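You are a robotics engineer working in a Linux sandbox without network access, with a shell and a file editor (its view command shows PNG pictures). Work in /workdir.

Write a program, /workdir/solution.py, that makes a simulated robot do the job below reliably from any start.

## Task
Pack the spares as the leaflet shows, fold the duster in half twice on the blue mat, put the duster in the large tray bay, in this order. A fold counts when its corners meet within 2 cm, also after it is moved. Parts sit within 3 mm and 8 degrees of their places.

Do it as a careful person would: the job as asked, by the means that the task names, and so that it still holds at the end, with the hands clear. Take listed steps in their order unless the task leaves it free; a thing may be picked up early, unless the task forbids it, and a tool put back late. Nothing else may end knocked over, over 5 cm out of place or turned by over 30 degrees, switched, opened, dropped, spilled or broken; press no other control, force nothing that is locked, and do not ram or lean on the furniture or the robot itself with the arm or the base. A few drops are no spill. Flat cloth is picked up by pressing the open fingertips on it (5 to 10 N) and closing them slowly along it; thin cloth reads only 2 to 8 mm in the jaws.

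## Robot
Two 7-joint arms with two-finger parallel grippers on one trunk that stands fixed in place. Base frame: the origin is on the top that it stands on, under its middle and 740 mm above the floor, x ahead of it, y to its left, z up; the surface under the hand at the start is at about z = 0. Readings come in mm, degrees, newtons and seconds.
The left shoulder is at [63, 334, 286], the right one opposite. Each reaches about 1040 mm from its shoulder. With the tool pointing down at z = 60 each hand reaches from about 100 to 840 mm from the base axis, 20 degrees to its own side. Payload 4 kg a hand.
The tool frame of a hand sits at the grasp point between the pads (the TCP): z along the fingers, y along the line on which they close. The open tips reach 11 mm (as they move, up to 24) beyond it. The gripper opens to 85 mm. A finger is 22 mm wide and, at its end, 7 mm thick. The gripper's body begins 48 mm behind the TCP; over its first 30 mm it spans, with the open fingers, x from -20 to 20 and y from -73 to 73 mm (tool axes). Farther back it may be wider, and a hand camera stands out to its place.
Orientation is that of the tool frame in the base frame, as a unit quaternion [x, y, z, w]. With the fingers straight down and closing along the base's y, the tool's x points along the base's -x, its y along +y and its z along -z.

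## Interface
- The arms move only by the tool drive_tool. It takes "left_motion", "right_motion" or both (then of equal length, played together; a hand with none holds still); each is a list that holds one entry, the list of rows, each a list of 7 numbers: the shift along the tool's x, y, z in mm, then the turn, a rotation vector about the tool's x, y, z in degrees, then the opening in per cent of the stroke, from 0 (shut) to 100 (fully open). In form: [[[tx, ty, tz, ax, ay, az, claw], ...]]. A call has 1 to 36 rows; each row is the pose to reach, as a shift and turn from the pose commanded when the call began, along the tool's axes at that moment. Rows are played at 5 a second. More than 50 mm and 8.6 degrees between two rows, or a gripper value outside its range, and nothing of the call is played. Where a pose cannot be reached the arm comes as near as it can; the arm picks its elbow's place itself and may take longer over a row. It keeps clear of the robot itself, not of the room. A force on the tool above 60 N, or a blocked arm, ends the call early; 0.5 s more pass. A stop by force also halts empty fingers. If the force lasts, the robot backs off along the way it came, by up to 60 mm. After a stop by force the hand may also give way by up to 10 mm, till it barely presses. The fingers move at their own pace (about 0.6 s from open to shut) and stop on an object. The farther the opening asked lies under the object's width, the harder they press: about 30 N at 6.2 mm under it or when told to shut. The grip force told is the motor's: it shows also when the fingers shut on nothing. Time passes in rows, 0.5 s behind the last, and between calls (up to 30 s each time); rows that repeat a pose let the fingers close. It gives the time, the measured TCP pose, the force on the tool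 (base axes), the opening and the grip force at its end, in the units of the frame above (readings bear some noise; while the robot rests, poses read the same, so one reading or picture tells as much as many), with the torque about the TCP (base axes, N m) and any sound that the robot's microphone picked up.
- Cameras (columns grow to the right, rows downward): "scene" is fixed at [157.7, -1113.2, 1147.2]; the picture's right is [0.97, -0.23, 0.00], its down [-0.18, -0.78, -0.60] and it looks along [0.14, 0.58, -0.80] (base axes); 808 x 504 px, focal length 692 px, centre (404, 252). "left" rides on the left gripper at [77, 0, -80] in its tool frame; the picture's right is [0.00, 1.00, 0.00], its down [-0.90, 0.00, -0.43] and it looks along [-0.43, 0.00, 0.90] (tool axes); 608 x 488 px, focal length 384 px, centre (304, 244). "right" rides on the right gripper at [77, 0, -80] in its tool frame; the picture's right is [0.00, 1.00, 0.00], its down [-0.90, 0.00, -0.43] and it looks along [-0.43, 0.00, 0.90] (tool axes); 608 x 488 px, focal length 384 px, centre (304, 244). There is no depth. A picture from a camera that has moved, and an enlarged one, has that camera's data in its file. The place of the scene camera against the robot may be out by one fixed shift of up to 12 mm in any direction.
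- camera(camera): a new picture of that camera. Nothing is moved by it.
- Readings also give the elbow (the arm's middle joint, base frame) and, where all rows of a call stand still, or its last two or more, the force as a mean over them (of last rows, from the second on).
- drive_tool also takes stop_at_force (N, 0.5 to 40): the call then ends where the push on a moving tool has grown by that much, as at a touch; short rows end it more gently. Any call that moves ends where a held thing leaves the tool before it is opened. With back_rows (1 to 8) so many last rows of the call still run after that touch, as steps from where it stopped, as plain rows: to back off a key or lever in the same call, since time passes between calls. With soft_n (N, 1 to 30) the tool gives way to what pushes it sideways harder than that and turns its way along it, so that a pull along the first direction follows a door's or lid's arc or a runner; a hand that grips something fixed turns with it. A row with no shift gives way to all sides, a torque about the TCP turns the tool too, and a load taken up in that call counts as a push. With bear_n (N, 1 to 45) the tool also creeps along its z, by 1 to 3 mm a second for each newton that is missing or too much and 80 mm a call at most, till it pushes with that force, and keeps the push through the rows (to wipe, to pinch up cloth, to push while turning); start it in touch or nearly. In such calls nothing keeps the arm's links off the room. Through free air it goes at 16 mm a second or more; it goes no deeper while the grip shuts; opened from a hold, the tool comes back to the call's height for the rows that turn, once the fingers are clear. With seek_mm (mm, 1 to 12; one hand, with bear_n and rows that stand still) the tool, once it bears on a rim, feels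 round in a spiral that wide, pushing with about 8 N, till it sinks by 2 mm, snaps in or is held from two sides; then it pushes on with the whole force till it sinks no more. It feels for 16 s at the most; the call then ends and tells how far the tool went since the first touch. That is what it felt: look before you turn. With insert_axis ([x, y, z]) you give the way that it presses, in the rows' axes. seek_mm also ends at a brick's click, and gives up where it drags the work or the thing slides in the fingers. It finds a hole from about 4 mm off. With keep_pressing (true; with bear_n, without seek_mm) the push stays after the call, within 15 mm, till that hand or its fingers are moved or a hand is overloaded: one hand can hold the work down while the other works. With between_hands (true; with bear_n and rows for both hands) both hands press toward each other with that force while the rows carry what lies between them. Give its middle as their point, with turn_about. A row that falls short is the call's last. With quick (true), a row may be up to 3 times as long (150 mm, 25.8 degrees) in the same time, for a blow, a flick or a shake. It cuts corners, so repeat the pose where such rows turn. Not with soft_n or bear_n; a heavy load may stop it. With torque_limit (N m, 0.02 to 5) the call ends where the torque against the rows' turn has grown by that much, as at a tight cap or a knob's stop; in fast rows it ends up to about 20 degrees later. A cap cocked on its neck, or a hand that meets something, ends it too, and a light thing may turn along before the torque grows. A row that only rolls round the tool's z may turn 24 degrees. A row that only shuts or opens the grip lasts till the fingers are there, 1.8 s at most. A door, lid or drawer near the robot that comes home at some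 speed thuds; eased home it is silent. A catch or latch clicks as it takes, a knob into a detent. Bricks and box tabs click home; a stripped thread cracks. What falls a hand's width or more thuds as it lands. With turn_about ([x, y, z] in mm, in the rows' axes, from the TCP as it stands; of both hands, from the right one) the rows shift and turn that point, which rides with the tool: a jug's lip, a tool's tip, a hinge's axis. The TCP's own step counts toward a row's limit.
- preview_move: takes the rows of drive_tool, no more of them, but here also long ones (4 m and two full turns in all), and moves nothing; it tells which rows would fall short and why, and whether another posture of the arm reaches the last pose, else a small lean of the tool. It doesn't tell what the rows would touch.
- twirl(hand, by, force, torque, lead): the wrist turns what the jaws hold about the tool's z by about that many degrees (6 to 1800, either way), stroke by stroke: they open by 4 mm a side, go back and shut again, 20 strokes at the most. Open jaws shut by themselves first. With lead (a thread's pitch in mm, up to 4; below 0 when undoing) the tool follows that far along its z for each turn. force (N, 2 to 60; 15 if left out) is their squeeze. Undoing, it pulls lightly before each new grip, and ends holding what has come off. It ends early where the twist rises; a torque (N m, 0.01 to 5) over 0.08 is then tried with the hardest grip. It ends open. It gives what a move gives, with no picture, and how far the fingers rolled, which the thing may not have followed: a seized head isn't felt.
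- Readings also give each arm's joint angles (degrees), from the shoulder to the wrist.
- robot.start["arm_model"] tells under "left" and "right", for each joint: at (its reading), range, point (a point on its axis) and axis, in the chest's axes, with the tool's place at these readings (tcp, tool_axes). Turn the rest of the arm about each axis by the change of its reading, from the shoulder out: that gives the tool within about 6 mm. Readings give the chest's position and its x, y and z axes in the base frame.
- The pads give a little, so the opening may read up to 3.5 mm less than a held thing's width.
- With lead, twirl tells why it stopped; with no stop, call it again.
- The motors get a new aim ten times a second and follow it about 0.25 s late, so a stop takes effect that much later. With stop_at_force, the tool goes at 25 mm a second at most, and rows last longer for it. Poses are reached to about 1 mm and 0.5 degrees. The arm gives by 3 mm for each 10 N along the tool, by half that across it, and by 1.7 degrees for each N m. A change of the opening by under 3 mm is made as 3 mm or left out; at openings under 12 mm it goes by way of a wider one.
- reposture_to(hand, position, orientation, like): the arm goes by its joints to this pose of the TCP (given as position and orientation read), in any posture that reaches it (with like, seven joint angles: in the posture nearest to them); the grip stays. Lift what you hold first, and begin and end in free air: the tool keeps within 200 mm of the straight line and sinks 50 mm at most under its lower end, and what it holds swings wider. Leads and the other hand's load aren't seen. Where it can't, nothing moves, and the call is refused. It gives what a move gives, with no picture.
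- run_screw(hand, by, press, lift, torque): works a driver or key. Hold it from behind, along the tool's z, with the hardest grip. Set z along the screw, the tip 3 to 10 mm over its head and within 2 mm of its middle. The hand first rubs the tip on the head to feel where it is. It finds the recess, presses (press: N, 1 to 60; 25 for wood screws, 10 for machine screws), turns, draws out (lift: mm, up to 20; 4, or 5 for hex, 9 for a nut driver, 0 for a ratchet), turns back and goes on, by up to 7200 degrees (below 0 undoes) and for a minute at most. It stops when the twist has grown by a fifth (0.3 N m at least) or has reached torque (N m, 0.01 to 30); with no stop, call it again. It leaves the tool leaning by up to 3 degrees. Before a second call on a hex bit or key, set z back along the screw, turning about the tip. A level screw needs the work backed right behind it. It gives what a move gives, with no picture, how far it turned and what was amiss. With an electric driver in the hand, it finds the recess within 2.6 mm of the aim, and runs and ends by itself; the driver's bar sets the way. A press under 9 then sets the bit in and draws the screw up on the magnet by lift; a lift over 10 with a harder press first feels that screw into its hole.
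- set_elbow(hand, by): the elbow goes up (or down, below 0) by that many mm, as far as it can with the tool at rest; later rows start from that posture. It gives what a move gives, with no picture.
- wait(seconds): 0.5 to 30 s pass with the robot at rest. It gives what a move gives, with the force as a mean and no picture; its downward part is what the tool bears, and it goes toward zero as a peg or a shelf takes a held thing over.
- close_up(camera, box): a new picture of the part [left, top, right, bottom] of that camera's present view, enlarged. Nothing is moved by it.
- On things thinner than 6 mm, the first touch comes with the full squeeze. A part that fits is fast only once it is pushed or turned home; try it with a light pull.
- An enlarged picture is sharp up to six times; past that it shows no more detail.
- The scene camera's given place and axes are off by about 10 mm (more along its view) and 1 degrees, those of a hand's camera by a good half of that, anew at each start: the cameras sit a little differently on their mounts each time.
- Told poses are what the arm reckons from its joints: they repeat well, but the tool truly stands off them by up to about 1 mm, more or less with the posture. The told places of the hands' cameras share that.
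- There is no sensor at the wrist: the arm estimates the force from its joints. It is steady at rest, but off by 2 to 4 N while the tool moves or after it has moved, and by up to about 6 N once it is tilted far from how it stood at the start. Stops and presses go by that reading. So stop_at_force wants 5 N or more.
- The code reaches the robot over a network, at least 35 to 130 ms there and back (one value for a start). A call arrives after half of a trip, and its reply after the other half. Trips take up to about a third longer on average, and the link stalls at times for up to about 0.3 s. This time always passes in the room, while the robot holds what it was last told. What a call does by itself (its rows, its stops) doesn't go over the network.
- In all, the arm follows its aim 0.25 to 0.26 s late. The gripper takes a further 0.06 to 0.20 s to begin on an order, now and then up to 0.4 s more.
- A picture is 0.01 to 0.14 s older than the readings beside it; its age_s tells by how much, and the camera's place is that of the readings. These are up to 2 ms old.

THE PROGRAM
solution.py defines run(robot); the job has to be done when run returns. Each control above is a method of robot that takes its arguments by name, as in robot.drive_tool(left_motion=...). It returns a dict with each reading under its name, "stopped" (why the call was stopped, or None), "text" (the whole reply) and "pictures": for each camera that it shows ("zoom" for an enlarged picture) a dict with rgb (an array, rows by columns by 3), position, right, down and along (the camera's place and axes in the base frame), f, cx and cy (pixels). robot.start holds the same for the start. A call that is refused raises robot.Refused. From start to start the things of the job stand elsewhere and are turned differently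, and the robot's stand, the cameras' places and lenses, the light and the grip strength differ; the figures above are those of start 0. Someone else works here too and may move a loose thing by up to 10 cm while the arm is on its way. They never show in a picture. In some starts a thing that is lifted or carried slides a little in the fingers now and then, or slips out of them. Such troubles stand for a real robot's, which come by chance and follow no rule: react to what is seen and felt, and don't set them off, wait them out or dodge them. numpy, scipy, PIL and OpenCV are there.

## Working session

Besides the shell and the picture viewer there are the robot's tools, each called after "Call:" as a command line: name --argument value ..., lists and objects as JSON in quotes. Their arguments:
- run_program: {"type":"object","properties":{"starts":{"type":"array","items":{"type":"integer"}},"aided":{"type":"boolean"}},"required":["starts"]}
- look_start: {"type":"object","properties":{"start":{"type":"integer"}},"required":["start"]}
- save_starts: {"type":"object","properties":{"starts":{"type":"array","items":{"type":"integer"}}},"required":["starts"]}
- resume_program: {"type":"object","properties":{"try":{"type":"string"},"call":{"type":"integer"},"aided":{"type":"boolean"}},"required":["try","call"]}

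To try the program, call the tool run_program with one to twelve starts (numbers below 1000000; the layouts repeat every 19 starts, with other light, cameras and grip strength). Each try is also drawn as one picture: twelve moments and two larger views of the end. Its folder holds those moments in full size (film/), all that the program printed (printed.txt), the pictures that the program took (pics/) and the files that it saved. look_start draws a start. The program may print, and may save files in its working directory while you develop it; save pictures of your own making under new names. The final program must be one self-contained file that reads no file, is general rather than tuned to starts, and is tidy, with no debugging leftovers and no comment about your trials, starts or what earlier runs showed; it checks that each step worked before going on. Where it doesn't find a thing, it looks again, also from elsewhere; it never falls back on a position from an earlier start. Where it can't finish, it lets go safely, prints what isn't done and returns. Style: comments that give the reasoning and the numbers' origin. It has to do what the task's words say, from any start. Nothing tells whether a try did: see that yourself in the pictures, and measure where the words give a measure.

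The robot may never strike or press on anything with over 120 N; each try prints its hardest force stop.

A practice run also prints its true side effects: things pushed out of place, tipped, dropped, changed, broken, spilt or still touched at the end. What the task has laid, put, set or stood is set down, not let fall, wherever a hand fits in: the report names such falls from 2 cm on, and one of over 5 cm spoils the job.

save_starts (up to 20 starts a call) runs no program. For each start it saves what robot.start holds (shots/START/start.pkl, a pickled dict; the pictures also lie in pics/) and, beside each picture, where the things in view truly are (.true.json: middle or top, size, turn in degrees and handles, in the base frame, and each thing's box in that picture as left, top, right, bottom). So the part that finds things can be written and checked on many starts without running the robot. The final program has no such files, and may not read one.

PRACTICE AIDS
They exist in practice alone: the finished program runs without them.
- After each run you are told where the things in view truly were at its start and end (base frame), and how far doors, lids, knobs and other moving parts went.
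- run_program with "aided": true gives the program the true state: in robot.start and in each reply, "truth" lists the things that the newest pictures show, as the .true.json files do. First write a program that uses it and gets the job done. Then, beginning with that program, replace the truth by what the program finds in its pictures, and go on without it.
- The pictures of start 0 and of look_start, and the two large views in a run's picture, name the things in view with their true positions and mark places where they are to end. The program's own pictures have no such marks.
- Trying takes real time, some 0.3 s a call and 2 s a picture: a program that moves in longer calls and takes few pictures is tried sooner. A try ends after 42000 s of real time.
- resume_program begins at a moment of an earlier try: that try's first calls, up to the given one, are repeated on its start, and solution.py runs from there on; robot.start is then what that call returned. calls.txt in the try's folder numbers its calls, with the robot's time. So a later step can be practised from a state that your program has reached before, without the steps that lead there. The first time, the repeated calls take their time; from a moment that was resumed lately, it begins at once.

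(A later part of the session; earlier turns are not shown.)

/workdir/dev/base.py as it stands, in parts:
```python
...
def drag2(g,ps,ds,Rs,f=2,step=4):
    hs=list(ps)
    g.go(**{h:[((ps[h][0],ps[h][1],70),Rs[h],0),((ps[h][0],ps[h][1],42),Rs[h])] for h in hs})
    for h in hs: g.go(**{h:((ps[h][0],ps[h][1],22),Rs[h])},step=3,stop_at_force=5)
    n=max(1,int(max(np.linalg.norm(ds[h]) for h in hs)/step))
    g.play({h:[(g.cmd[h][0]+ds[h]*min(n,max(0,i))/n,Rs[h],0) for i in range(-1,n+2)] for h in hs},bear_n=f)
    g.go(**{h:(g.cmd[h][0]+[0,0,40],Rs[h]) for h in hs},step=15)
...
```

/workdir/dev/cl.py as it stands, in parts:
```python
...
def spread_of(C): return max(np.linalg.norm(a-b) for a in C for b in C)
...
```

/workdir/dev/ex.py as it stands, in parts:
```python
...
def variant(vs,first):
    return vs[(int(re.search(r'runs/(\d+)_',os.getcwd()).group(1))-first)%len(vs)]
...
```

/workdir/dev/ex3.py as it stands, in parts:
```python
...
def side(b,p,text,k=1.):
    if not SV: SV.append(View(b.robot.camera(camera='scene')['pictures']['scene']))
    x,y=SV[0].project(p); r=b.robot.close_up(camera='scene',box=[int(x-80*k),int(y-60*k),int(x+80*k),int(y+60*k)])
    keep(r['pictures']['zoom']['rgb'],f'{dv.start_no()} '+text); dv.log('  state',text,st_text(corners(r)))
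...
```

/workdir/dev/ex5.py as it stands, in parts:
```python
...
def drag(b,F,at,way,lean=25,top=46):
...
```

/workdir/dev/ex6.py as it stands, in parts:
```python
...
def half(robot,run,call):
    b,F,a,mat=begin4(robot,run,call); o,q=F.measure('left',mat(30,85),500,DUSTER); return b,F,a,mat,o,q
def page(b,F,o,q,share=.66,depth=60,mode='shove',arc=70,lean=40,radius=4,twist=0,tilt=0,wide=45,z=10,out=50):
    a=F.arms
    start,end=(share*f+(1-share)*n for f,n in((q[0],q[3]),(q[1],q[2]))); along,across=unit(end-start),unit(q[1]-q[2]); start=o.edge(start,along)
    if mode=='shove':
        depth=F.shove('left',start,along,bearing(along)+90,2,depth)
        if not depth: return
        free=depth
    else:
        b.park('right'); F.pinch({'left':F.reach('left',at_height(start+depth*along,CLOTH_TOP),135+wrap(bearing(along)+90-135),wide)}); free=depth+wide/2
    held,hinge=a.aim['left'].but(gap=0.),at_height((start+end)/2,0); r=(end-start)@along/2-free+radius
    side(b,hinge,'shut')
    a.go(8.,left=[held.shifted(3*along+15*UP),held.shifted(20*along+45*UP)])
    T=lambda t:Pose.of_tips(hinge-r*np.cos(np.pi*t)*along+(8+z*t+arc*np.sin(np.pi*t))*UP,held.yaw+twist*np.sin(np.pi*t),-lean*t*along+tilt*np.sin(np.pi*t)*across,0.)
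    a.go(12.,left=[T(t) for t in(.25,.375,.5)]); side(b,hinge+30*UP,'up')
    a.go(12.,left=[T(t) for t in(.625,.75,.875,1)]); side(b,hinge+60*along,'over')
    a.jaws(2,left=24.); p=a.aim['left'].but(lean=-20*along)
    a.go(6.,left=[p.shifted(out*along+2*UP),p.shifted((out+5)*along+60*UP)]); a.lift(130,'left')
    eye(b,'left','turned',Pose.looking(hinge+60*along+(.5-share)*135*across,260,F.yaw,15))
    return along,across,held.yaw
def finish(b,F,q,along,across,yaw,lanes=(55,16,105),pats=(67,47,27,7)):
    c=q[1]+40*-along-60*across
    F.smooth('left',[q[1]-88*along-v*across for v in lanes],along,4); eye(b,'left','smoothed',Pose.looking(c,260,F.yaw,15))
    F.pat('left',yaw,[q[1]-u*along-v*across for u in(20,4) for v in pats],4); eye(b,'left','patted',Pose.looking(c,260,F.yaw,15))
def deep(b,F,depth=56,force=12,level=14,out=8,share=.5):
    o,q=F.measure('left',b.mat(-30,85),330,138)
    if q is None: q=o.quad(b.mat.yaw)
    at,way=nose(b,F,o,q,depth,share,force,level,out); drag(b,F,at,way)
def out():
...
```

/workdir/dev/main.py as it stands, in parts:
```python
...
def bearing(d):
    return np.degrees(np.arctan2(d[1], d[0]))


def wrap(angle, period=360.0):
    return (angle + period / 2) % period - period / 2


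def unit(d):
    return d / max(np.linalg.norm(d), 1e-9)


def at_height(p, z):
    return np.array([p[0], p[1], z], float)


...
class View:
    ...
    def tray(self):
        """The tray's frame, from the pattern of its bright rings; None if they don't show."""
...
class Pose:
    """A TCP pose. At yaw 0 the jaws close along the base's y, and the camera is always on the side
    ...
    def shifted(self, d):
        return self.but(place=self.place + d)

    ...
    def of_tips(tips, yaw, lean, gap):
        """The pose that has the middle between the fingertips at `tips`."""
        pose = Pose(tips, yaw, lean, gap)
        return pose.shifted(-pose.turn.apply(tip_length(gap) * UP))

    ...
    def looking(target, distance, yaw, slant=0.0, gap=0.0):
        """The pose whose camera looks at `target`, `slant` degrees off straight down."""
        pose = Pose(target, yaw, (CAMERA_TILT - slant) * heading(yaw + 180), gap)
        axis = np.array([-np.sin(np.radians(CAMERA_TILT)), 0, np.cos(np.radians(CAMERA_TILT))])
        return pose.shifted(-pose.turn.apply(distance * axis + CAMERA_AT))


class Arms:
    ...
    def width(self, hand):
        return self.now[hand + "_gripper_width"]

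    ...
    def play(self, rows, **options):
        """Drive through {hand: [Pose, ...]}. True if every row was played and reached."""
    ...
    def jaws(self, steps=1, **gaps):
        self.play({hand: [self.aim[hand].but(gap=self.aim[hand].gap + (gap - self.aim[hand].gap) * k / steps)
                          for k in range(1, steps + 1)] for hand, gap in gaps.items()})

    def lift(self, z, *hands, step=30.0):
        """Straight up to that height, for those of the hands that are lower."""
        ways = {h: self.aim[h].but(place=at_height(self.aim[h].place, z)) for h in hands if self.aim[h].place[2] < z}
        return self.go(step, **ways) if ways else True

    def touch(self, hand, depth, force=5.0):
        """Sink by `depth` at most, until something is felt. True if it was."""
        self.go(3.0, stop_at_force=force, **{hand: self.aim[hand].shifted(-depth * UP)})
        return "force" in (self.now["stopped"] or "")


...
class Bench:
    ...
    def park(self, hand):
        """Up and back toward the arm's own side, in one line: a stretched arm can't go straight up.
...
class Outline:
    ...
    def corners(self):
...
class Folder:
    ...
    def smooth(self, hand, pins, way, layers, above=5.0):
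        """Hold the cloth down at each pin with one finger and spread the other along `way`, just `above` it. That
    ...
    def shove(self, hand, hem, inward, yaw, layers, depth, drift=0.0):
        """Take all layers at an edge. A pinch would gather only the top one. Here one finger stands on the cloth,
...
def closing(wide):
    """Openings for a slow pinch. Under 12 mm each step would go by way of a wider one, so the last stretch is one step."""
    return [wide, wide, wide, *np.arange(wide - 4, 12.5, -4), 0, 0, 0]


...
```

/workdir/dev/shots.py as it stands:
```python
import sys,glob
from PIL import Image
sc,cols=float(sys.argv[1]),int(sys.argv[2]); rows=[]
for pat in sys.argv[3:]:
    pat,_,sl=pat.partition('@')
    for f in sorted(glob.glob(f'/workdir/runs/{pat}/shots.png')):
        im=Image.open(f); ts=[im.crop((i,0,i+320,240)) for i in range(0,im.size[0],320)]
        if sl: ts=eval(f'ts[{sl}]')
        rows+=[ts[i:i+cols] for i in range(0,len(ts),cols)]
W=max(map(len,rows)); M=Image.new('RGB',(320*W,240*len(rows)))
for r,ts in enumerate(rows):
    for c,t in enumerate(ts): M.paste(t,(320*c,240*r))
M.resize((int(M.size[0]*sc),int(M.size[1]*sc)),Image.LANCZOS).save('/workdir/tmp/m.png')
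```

View /workdir/tmp/m.png

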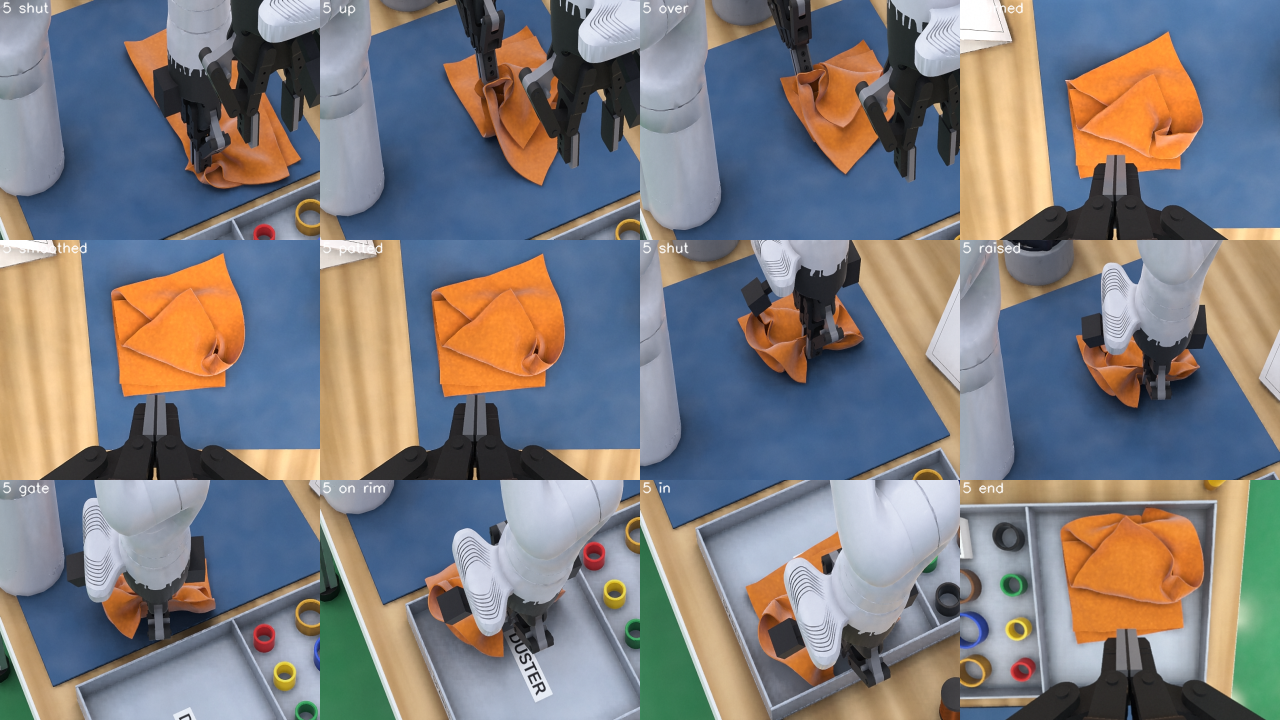

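```bash
cd /workdir
cat >> dev/ex6.py <<'E'
def shove5(b,F,hem,inward,yaw,depth,more=0,layers=2,force=12,hand='left',level=45):
    a=F.arms; step=LAYER*layers; yaw=135+wrap(yaw-135)
    def P(inner,gap,h=step): return Pose.of_tips(at_height(hem,MAT_TOP+h/2)+(inner-max(gap,8)/2)*inward,yaw,np.degrees(h/(max(gap,level)+7))*inward,gap)
    wide=min(depth+8,85.); g=P(depth,wide); b.park(OTHER[hand])
    a.go(**{hand:g.shifted(60*UP)}); a.go(15.,**{hand:g.shifted(14*UP)}); a.touch(hand,23)
    sunk=(a.aim[hand].place-g.place)[2]*UP
    if more:
        n=wide-more
        a.play({hand:[P(depth,x).shifted(sunk) for x in closing(wide) if x>n]+[P(depth,n).shifted(sunk)]*2},bear_n=force); side(b,hem+50*inward,'arch',.7)
        a.play({hand:[P(depth+x-n,x,7).shifted(sunk) for x in np.linspace(n,wide,5)]+[P(depth+more,wide).shifted(sunk)]}); depth+=more
    a.play({hand:[P(depth,x).shifted(sunk) for x in closing(wide)]},bear_n=force)
    a.go(3.,**{hand:[a.aim[hand].but(gap=0.).shifted(4*UP)]*3}); dv.log('  shoved',depth,sunk[2],a.width(hand))
    return depth
E
python3 - <<'E'
p='/workdir/dev/ex6.py'; s=open(p).read()
s=s.replace("wide=45,z=10,out=50):","wide=45,z=10,out=50,more=0,gap=24.):").replace("depth=F.shove('left',start,along,bearing(along)+90,2,depth)","depth=shove5(b,F,start,along,bearing(along)+90,depth,more)").replace("a.jaws(2,left=24.); p=","a.jaws(2,left=gap); p=")
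s=s.replace("    side(b,hinge,'shut')\n","    side(b,hinge-60*along,'shut',.7)\n").replace("side(b,hinge+30*UP,'up')","pass").replace("side(b,hinge+60*along,'over')","side(b,hinge+60*along,'over',.7)")
s=s.replace("drag(b,F,at,way)","drag2(b,F,at,way)")
s+='''def drag2(b,F,at,way,lean=25,top=46,stop=55):
    a=F.arms; tray=b.tray
    def T(p,z,d,l=lean): return Pose.of_tips(at_height(p,z),135+wrap(bearing(d)+90-135),-l*d,0.)
    gate=tray(-150,-45); d=unit(at_height(gate-at-25*way,0)); u=tray.u
    a.go(10.,right=[T(at+3*way,14,way,15),T(at+25*way,24,unit(way+d))])
    a.go(15.,right=[T(at+25*way+50*d,24,d),T(gate-30*d,30,d),T(gate,top,unit(d+u))]); side(b,gate-40*d,'gate')
    a.go(12.,right=[T(tray(-100,-60),top,u),T(tray(-40,-64),top-8,u),T(tray(0,-64),24,u),T(tray(stop-15,-64),14,u,10)])
    a.jaws(3,right=30); a.go(10.,right=a.aim['right'].shifted(4*u+10*UP)); a.lift(120,'right')
    eye(b,'right','end',Pose.looking(tray(0,-64),260,tray.yaw+180,10))
def out():
    print('; '.join(l.replace('  state ','').strip() for l in dv.LOG if l.startswith(('  state','  shoved','  clamped','  pinched','  !! s'))))
'''
open(p,'w').write(s)
E
cat > solution.py <<'E'
import sys; sys.path.insert(0,'/workdir/dev')
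from ex6 import *
def run(robot):
    b,F,a,mat,o,q=half(robot,'143_start5',153)
    v=variant([dict(depth=62),dict(depth=77,out=65,arc=60),dict(depth=77,more=24,out=80,arc=50)],160); print(v)
    r=page(b,F,o,q,**v)
    finish(b,F,q,*r)
    deep(b,F); out()
E
```

```text
(no output)
```

Call:
resume_program --try "143_start5" --call 153 --aided true

```text
start 5: the program ran to its end; ended at 482 s after 58 calls; force stops 0; side effects: none; picture: runs/160_start5/film.png
truly, at the start (base frame, mm): spares tray middle [389.0, -438.0, 12.0], turned -45.0 degrees; red wire nozzle middle [598.0, -586.0, 23.0], turned -48.0 degrees; yellow wire nozzle middle [369.0, -655.0, 23.0], turned -57.0 degrees; green wire nozzle middle [518.0, -644.0, 23.0], turned -29.0 degrees; spare sensor middle [606.0, -453.0, 23.0], turned -54.0 degrees; oil dropper middle [685.0, -488.0, 37.0], turned -16.0 degrees; grease pot middle [466.0, -682.0, 16.0], turned -34.0 degrees; test wire spool middle [532.0, -559.0, 17.0], turned -41.0 degrees; fuse pack middle [566.0, -499.0, 16.0], turned -11.0 degrees; duster middle [184.0, -192.0, 23.0], its own corners [[86.0, -217.0, 16.0], [173.0, -241.0, 5.0], [193.0, -240.0, 18.0], [220.0, -118.0, 4.0]], 24% lying open; blue mat top [159.0, -201.0, 3.0], turned -45.0 degrees; large tray bay top [344.0, -483.0, 4.0], turned -45.0 degrees; leaflet middle [588.0, -138.0, 133.0], turned -33.0 degrees
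truly, at the end (base frame, mm): spares tray middle [389.0, -438.0, 12.0], turned -45.0 degrees; red wire nozzle middle [598.0, -586.0, 23.0], turned -48.0 degrees; yellow wire nozzle middle [369.0, -655.0, 23.0], turned -57.0 degrees; green wire nozzle middle [518.0, -644.0, 23.0], turned -29.0 degrees; spare sensor middle [606.0, -453.0, 23.0], turned -54.0 degrees; oil dropper middle [685.0, -488.0, 37.0], turned -16.0 degrees; grease pot middle [466.0, -682.0, 16.0], turned -34.0 degrees; test wire spool middle [532.0, -559.0, 17.0], turned -41.0 degrees; fuse pack middle [566.0, -499.0, 16.0], turned -11.0 degrees; duster middle [361.0, -492.0, 10.0], its own corners [[345.0, -411.0, 5.0], [382.0, -415.0, 20.0], [370.0, -401.0, 9.0], [378.0, -402.0, 9.0]], 26% lying open; blue mat top [159.0, -201.0, 3.0], turned -45.0 degrees; large tray bay top [344.0, -483.0, 4.0], turned -45.0 degrees; leaflet middle [591.0, -135.0, 133.0], turned -34.0 degrees
{'depth': 62}
shoved 62 0.95 6; shut 130,142,6 136,121,20 -94,161,8 -104,154,11 |242; over -41,144,25 -41,129,42 -94,161,8 -104,154,11 |74; turned -80,144,28 -110,141,5 -101,160,10 -105,154,9 |38; smoothed -94,154,17 -114,132,4 -101,159,10 -105,154,9 |33; patted -94,156,17 -115,130,4 -101,159,9 -106,155,9 |36; clamped 1.14 4.8; shut -86,156,19 -116,131,4 -101,160,9 -105,156,8 |42; gate 154,34,12 122,22,4 149,43,9 142,40,9 |35; end 309,4,20 280,-20,5 297,10,9 291,5,9 |40
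```

Call:
resume_program --try "143_start5" --call 153 --aided true

```text
start 5: the program ran to its end; ended at 485 s after 58 calls; force stops 0; side effects: none; picture: runs/161_start5/film.png
truly, at the start (base frame, mm): spares tray middle [389.0, -438.0, 12.0], turned -45.0 degrees; red wire nozzle middle [598.0, -586.0, 23.0], turned -48.0 degrees; yellow wire nozzle middle [369.0, -655.0, 23.0], turned -57.0 degrees; green wire nozzle middle [518.0, -644.0, 23.0], turned -29.0 degrees; spare sensor middle [606.0, -453.0, 23.0], turned -54.0 degrees; oil dropper middle [685.0, -488.0, 37.0], turned -16.0 degrees; grease pot middle [466.0, -682.0, 16.0], turned -34.0 degrees; test wire spool middle [532.0, -559.0, 17.0], turned -41.0 degrees; fuse pack middle [566.0, -499.0, 16.0], turned -11.0 degrees; duster middle [184.0, -192.0, 23.0], its own corners [[86.0, -217.0, 16.0], [173.0, -241.0, 5.0], [193.0, -240.0, 18.0], [220.0, -118.0, 4.0]], 24% lying open; blue mat top [159.0, -201.0, 3.0], turned -45.0 degrees; large tray bay top [344.0, -483.0, 4.0], turned -45.0 degrees; leaflet middle [588.0, -138.0, 133.0], turned -33.0 degrees
truly, at the end (base frame, mm): spares tray middle [389.0, -438.0, 12.0], turned -45.0 degrees; red wire nozzle middle [598.0, -586.0, 23.0], turned -48.0 degrees; yellow wire nozzle middle [369.0, -655.0, 23.0], turned -57.0 degrees; green wire nozzle middle [518.0, -644.0, 23.0], turned -29.0 degrees; spare sensor middle [606.0, -453.0, 23.0], turned -54.0 degrees; oil dropper middle [685.0, -488.0, 37.0], turned -16.0 degrees; grease pot middle [466.0, -682.0, 16.0], turned -34.0 degrees; test wire spool middle [532.0, -559.0, 17.0], turned -41.0 degrees; fuse pack middle [566.0, -499.0, 16.0], turned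 -11.0 degrees; duster middle [350.0, -481.0, 11.0], its own corners [[376.0, -390.0, 5.0], [410.0, -463.0, 27.0], [325.0, -381.0, 12.0], [346.0, -385.0, 5.0]], 27% lying open; blue mat top [159.0, -201.0, 3.0], turned -45.0 degrees; large tray bay top [344.0, -483.0, 4.0], turned -45.0 degrees; leaflet middle [591.0, -135.0, 133.0], turned -34.0 degrees
{'depth': 77, 'out': 65, 'arc': 60}
shoved 77 0.05 4; shut 118,144,10 126,138,6 -94,161,8 -104,154,11 |230; over -23,147,31 -15,139,35 -94,161,8 -104,155,11 |94; turned -15,149,15 -35,135,33 -95,161,8 -105,154,10 |90; smoothed -11,148,13 -110,152,6 -95,161,6 -105,156,7 |99; patted -11,148,13 -111,154,6 -96,162,6 -105,156,6 |100; clamped 2.24 3.6; shut -32,120,46 -110,162,5 -95,166,5 -105,159,5 |98; gate 183,14,55 151,57,4 122,50,5 99,44,11 |100; end 363,-11,27 287,17,5 262,0,5 245,-12,12 |119
```

Call:
resume_program --try "143_start5" --call 153 --aided true

```text
start 5: the program ran to its end; ended at 485 s after 61 calls; force stops 0; side effects: none; picture: runs/162_start5/film.png
truly, at the start (base frame, mm): spares tray middle [389.0, -438.0, 12.0], turned -45.0 degrees; red wire nozzle middle [598.0, -586.0, 23.0], turned -48.0 degrees; yellow wire nozzle middle [369.0, -655.0, 23.0], turned -57.0 degrees; green wire nozzle middle [518.0, -644.0, 23.0], turned -29.0 degrees; spare sensor middle [606.0, -453.0, 23.0], turned -54.0 degrees; oil dropper middle [685.0, -488.0, 37.0], turned -16.0 degrees; grease pot middle [466.0, -682.0, 16.0], turned -34.0 degrees; test wire spool middle [532.0, -559.0, 17.0], turned -41.0 degrees; fuse pack middle [566.0, -499.0, 16.0], turned -11.0 degrees; duster middle [184.0, -192.0, 23.0], its own corners [[86.0, -217.0, 16.0], [173.0, -241.0, 5.0],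 [193.0, -240.0, 18.0], [220.0, -118.0, 4.0]], 24% lying open; blue mat top [159.0, -201.0, 3.0], turned -45.0 degrees; large tray bay top [344.0, -483.0, 4.0], turned -45.0 degrees; leaflet middle [588.0, -138.0, 133.0], turned -33.0 degrees
truly, at the end (base frame, mm): spares tray middle [389.0, -438.0, 12.0], turned -45.0 degrees; red wire nozzle middle [598.0, -586.0, 23.0], turned -48.0 degrees; yellow wire nozzle middle [369.0, -655.0, 23.0], turned -57.0 degrees; green wire nozzle middle [518.0, -644.0, 23.0], turned -29.0 degrees; spare sensor middle [606.0, -453.0, 23.0], turned -54.0 degrees; oil dropper middle [685.0, -488.0, 37.0], turned -16.0 degrees; grease pot middle [466.0, -682.0, 16.0], turned -34.0 degrees; test wire spool middle [532.0, -559.0, 17.0], turned -41.0 degrees; fuse pack middle [566.0, -499.0, 16.0], turned -11.0 degrees; duster middle [351.0, -488.0, 10.0], its own corners [[351.0, -388.0, 9.0], [419.0, -475.0, 24.0], [343.0, -390.0, 9.0], [357.0, -397.0, 7.0]], 27% lying open; blue mat top [159.0, -201.0, 3.0], turned -45.0 degrees; large tray bay top [344.0, -483.0, 4.0], turned -45.0 degrees; leaflet middle [591.0, -135.0, 133.0], turned -34.0 degrees
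{'depth': 77, 'more': 24, 'out': 80, 'arc': 50}
arch 161,150,5 163,145,20 -96,161,8 -104,155,10 |268; shoved 101 0.05 3.6; shut 83,148,4 93,144,4 -93,162,8 -104,154,12 |198; over -3,151,21 6,146,26 -93,162,8 -104,154,12 |111; turned -27,152,17 -38,154,25 -101,158,10 -105,154,9 |79; smoothed -23,151,17 -126,154,13 -101,158,9 -105,156,8 |103; patted -23,151,17 -129,154,5 -103,158,7 -105,156,6 |107; clamped 1.94 3.6; shut -22,147,30 -128,156,5 -101,158,7 -104,157,6 |109; gate 198,5,62 130,54,9 134,46,8 120,46,9 |103; end 378,-13,24 268,1,9 279,-1,7 264,-6,9 |115
```

```bash
cd /workdir && python3 dev/shots.py .8 8 '160_*' '161_*' '162_*'
```

```text
(no output)
```

View /workdir/tmp/m.png

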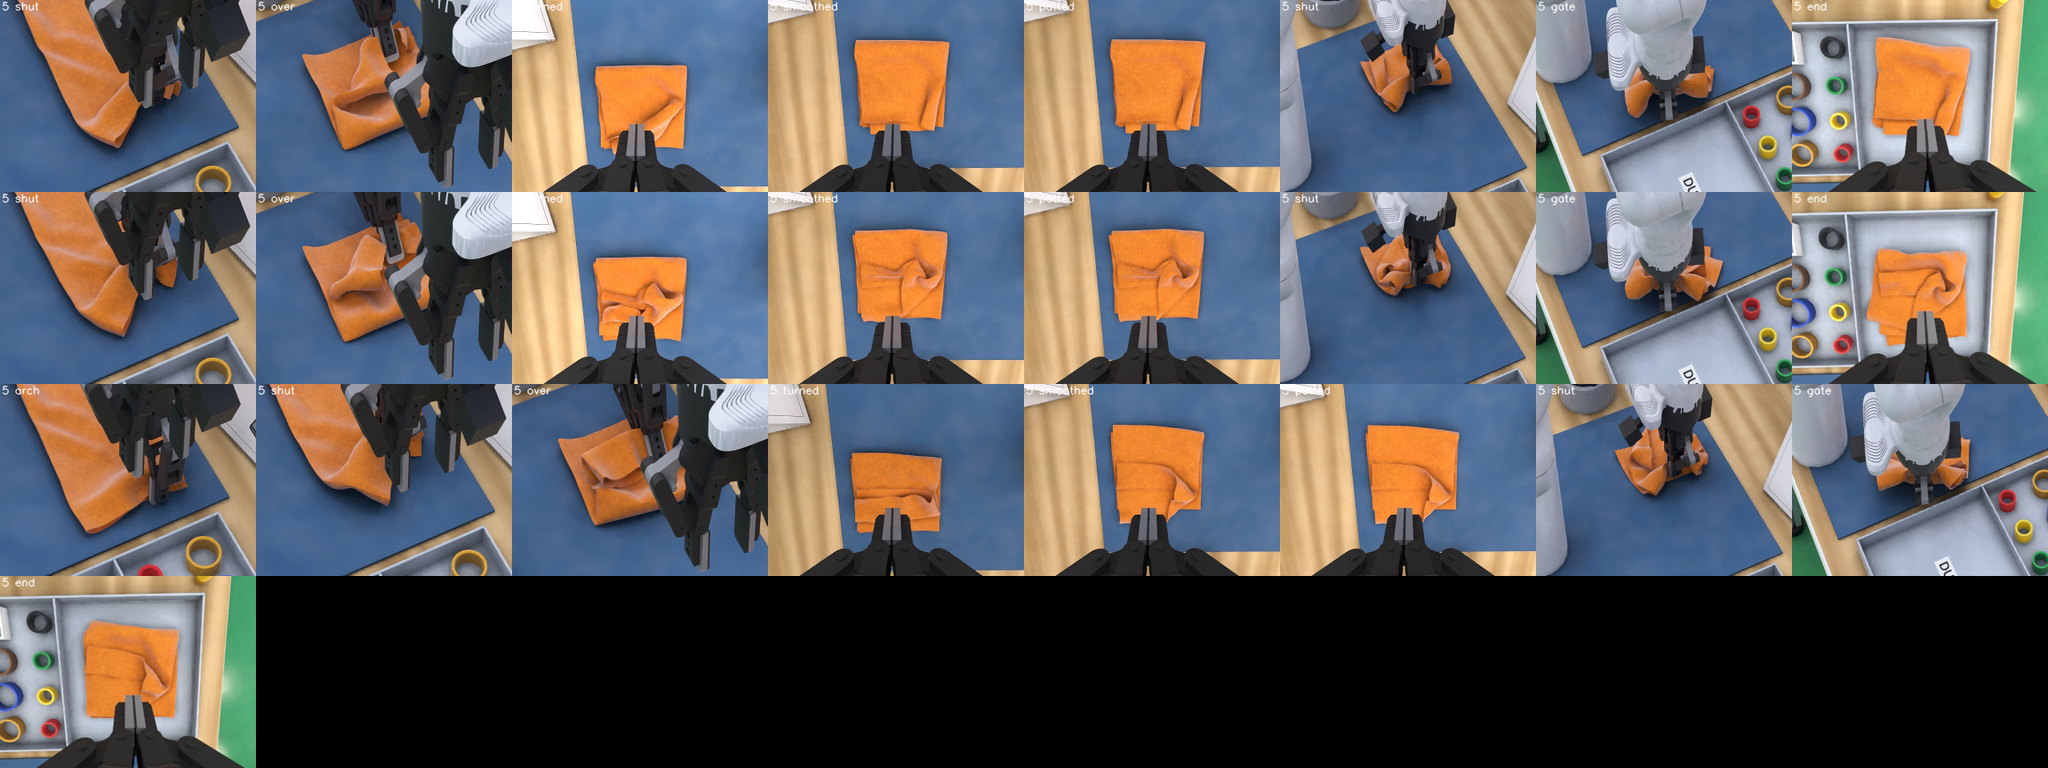

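```bash
cd /workdir
cat >> dev/ex6.py <<'E'
def stagger(b,F,hem,inward,yaw,depth,drift=16,on=8,force=8):
    """inner finger ends `depth` from B's hem; outer pad starts `on` inside it (negative: on the mat)"""
    a=F.arms; yaw=135+wrap(yaw-135); wide=depth-on
    def P(inner,gap,zo,zi=2*LAYER): return Pose.of_tips(at_height(hem,MAT_TOP+(zi+zo)/2)+(inner-max(gap,8)/2)*inward,yaw,np.degrees((zi-zo)/(max(gap,30)+7))*inward,gap)
    g=P(depth-drift,wide,7); b.park('right')
    a.go(left=g.shifted(60*UP)); a.go(8.,left=[g.shifted(z*UP) for z in(8,2,-1,-1)])
    a.go(4.,left=[P(depth,wide,7).shifted(-UP)]*2); eye(b,'left','drawn')
    zo=LAYER if on>0 else 0
    a.play({'left':[P(depth,wide,zo).shifted(-1.5*UP)]+[P(depth,x,zo).shifted(-2*UP) for x in closing(wide)]},bear_n=force)
    a.go(3.,left=[a.aim['left'].but(gap=0.).shifted(4*UP)]*3); dv.log('  shoved',depth,0,a.width('left'))
    return depth
def finish2(b,F,q,along,across,yaw):
    c=q[1]+40*-along-60*across
    F.smooth('left',[q[1]-88*along-v*across for v in(50,16)],along,4); eye(b,'left','smoothed',Pose.looking(c-30*along,240,F.yaw,15))
    F.pat('left',yaw,[q[1]-u*along-v*across for u in(20,4) for v in(47,27,7)],4); eye(b,'left','patted',Pose.looking(c+30*along,200,F.yaw+90,30))
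    return cl.spread_of(corners())
E
python3 - <<'E'
p='/workdir/dev/ex6.py'; s=open(p).read()
s=s.replace("more=0,gap=24.):","more=0,gap=24.,**kw):").replace("    else:\n        b.park('right'); F.pinch","    elif mode=='stagger': free=stagger(b,F,start,along,bearing(along)+90,depth,**kw)\n    else:\n        b.park('right'); F.pinch")
s=s.replace("Pose.looking(hinge+60*along+(.5-share)*135*across,260,F.yaw,15)","Pose.looking(hinge+100*along+(.5-share)*135*across,240,F.yaw,15)").replace("Pose.looking(c-30*along,240","Pose.looking(c+10*along,240")
open(p,'w').write(s)
E
cat > solution.py <<'E'
import sys; sys.path.insert(0,'/workdir/dev')
from ex6 import *
def run(robot):
    b,F,a,mat,o,q=half(robot,'143_start5',153)
    v=variant([dict(depth=56,drift=18,on=9),dict(depth=36,drift=14,on=-6,force=12,radius=2,out=36)],163); print(v)
    r=page(b,F,o,q,mode='stagger',**v)
    if finish2(b,F,q,*r)<25: deep(b,F)
    out()
E
```

```text
(no output)
```

Call:
resume_program --try "143_start5" --call 153 --aided true

```text
start 5: the program ran to its end; ended at 468 s after 55 calls; force stops 0; side effects: none; picture: runs/163_start5/film.png
truly, at the start (base frame, mm): spares tray middle [389.0, -438.0, 12.0], turned -45.0 degrees; red wire nozzle middle [598.0, -586.0, 23.0], turned -48.0 degrees; yellow wire nozzle middle [369.0, -655.0, 23.0], turned -57.0 degrees; green wire nozzle middle [518.0, -644.0, 23.0], turned -29.0 degrees; spare sensor middle [606.0, -453.0, 23.0], turned -54.0 degrees; oil dropper middle [685.0, -488.0, 37.0], turned -16.0 degrees; grease pot middle [466.0, -682.0, 16.0], turned -34.0 degrees; test wire spool middle [532.0, -559.0, 17.0], turned -41.0 degrees; fuse pack middle [566.0, -499.0, 16.0], turned -11.0 degrees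; duster middle [184.0, -192.0, 23.0], its own corners [[86.0, -217.0, 16.0], [173.0, -241.0, 5.0], [193.0, -240.0, 18.0], [220.0, -118.0, 4.0]], 24% lying open; blue mat top [159.0, -201.0, 3.0], turned -45.0 degrees; large tray bay top [344.0, -483.0, 4.0], turned -45.0 degrees; leaflet middle [588.0, -138.0, 133.0], turned -33.0 degrees
truly, at the end (base frame, mm): spares tray middle [389.0, -438.0, 12.0], turned -45.0 degrees; red wire nozzle middle [598.0, -586.0, 23.0], turned -48.0 degrees; yellow wire nozzle middle [369.0, -655.0, 23.0], turned -57.0 degrees; green wire nozzle middle [518.0, -644.0, 23.0], turned -29.0 degrees; spare sensor middle [606.0, -453.0, 23.0], turned -54.0 degrees; oil dropper middle [685.0, -488.0, 37.0], turned -16.0 degrees; grease pot middle [466.0, -682.0, 16.0], turned -34.0 degrees; test wire spool middle [532.0, -559.0, 17.0], turned -41.0 degrees; fuse pack middle [566.0, -499.0, 16.0], turned -11.0 degrees; duster middle [351.0, -488.0, 10.0], its own corners [[357.0, -396.0, 6.0], [367.0, -406.0, 12.0], [337.0, -392.0, 10.0], [353.0, -397.0, 5.0]], 26% lying open; blue mat top [159.0, -201.0, 3.0], turned -45.0 degrees; large tray bay top [344.0, -483.0, 4.0], turned -45.0 degrees; leaflet middle [591.0, -135.0, 133.0], turned -34.0 degrees
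{'depth': 56, 'drift': 18, 'on': 9}
drawn 169,152,6 155,158,11 -98,159,9 -105,154,9 |274; shoved 56 0 2.9; shut 135,150,4 125,145,36 -98,159,9 -105,154,9 |240; over -37,150,20 -73,148,40 -100,157,9 -105,154,9 |69; turned -94,156,16 -103,157,7 -101,157,7 -105,156,6 |15; smoothed -89,161,13 -104,159,8 -101,157,7 -105,156,6 |18; patted -92,161,13 -104,159,8 -101,157,7 -106,155,6 |17; clamped 0.94 7.2; shut -89,160,11 -106,159,7 -104,156,6 -105,156,4 |18; gate 152,39,12 139,46,5 136,43,5 119,42,9 |33; end 292,0,12 278,0,6 276,-4,5 261,-12,10 |33
```

Call:
resume_program --try "143_start5" --call 153 --aided true

```text
start 5: the program ran to its end; ended at 469 s after 55 calls; force stops 0; side effects: none; picture: runs/164_start5/film.png
truly, at the start (base frame, mm): spares tray middle [389.0, -438.0, 12.0], turned -45.0 degrees; red wire nozzle middle [598.0, -586.0, 23.0], turned -48.0 degrees; yellow wire nozzle middle [369.0, -655.0, 23.0], turned -57.0 degrees; green wire nozzle middle [518.0, -644.0, 23.0], turned -29.0 degrees; spare sensor middle [606.0, -453.0, 23.0], turned -54.0 degrees; oil dropper middle [685.0, -488.0, 37.0], turned -16.0 degrees; grease pot middle [466.0, -682.0, 16.0], turned -34.0 degrees; test wire spool middle [532.0, -559.0, 17.0], turned -41.0 degrees; fuse pack middle [566.0, -499.0, 16.0], turned -11.0 degrees; duster middle [184.0, -192.0, 23.0], its own corners [[86.0, -217.0, 16.0], [173.0, -241.0, 5.0], [193.0, -240.0, 18.0], [220.0, -118.0, 4.0]], 24% lying open; blue mat top [159.0, -201.0, 3.0], turned -45.0 degrees; large tray bay top [344.0, -483.0, 4.0], turned -45.0 degrees; leaflet middle [588.0, -138.0, 133.0], turned -33.0 degrees
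truly, at the end (base frame, mm): spares tray middle [389.0, -438.0, 12.0], turned -45.0 degrees; red wire nozzle middle [598.0, -586.0, 23.0], turned -48.0 degrees; yellow wire nozzle middle [369.0, -655.0, 23.0], turned -57.0 degrees; green wire nozzle middle [518.0, -644.0, 23.0], turned -29.0 degrees; spare sensor middle [606.0, -453.0, 23.0], turned -54.0 degrees; oil dropper middle [685.0, -488.0, 37.0], turned -16.0 degrees; grease pot middle [466.0, -682.0, 16.0], turned -34.0 degrees; test wire spool middle [532.0, -559.0, 17.0], turned -41.0 degrees; fuse pack middle [566.0, -499.0, 16.0], turned -11.0 degrees; duster middle [358.0, -494.0, 12.0], its own corners [[351.0, -397.0, 5.0], [354.0, -411.0, 17.0], [358.0, -406.0, 6.0], [358.0, -406.0, 7.0]], 25% lying open; blue mat top [159.0, -201.0, 3.0], turned -45.0 degrees; large tray bay top [344.0, -483.0, 4.0], turned -45.0 degrees; leaflet middle [591.0, -135.0, 133.0], turned -34.0 degrees
{'depth': 36, 'drift': 14, 'on': -6, 'force': 12, 'radius': 2, 'out': 36}
drawn 169,152,6 162,155,10 -98,159,9 -105,154,9 |274; shoved 36 0 4; shut 147,139,14 142,127,36 -98,159,8 -105,154,9 |253; over -70,141,29 -89,130,40 -100,157,10 -105,154,9 |43; turned -60,159,26 -108,153,10 -107,157,9 -106,155,7 |50; smoothed -113,154,15 -121,157,4 -108,156,6 -105,156,4 |16; patted -114,152,15 -123,158,4 -108,156,6 -105,156,4 |18; clamped 1.24 8.5; shut -110,151,19 -123,157,4 -109,156,6 -105,156,4 |21; gate 134,29,11 127,39,4 138,32,6 138,32,4 |15; end 286,-13,17 274,-5,5 286,-7,7 286,-7,6 |19
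```

```bash
cd /workdir && python3 dev/shots.py 1 6 '163_*' '164_*'
```

```text
(no output)
```

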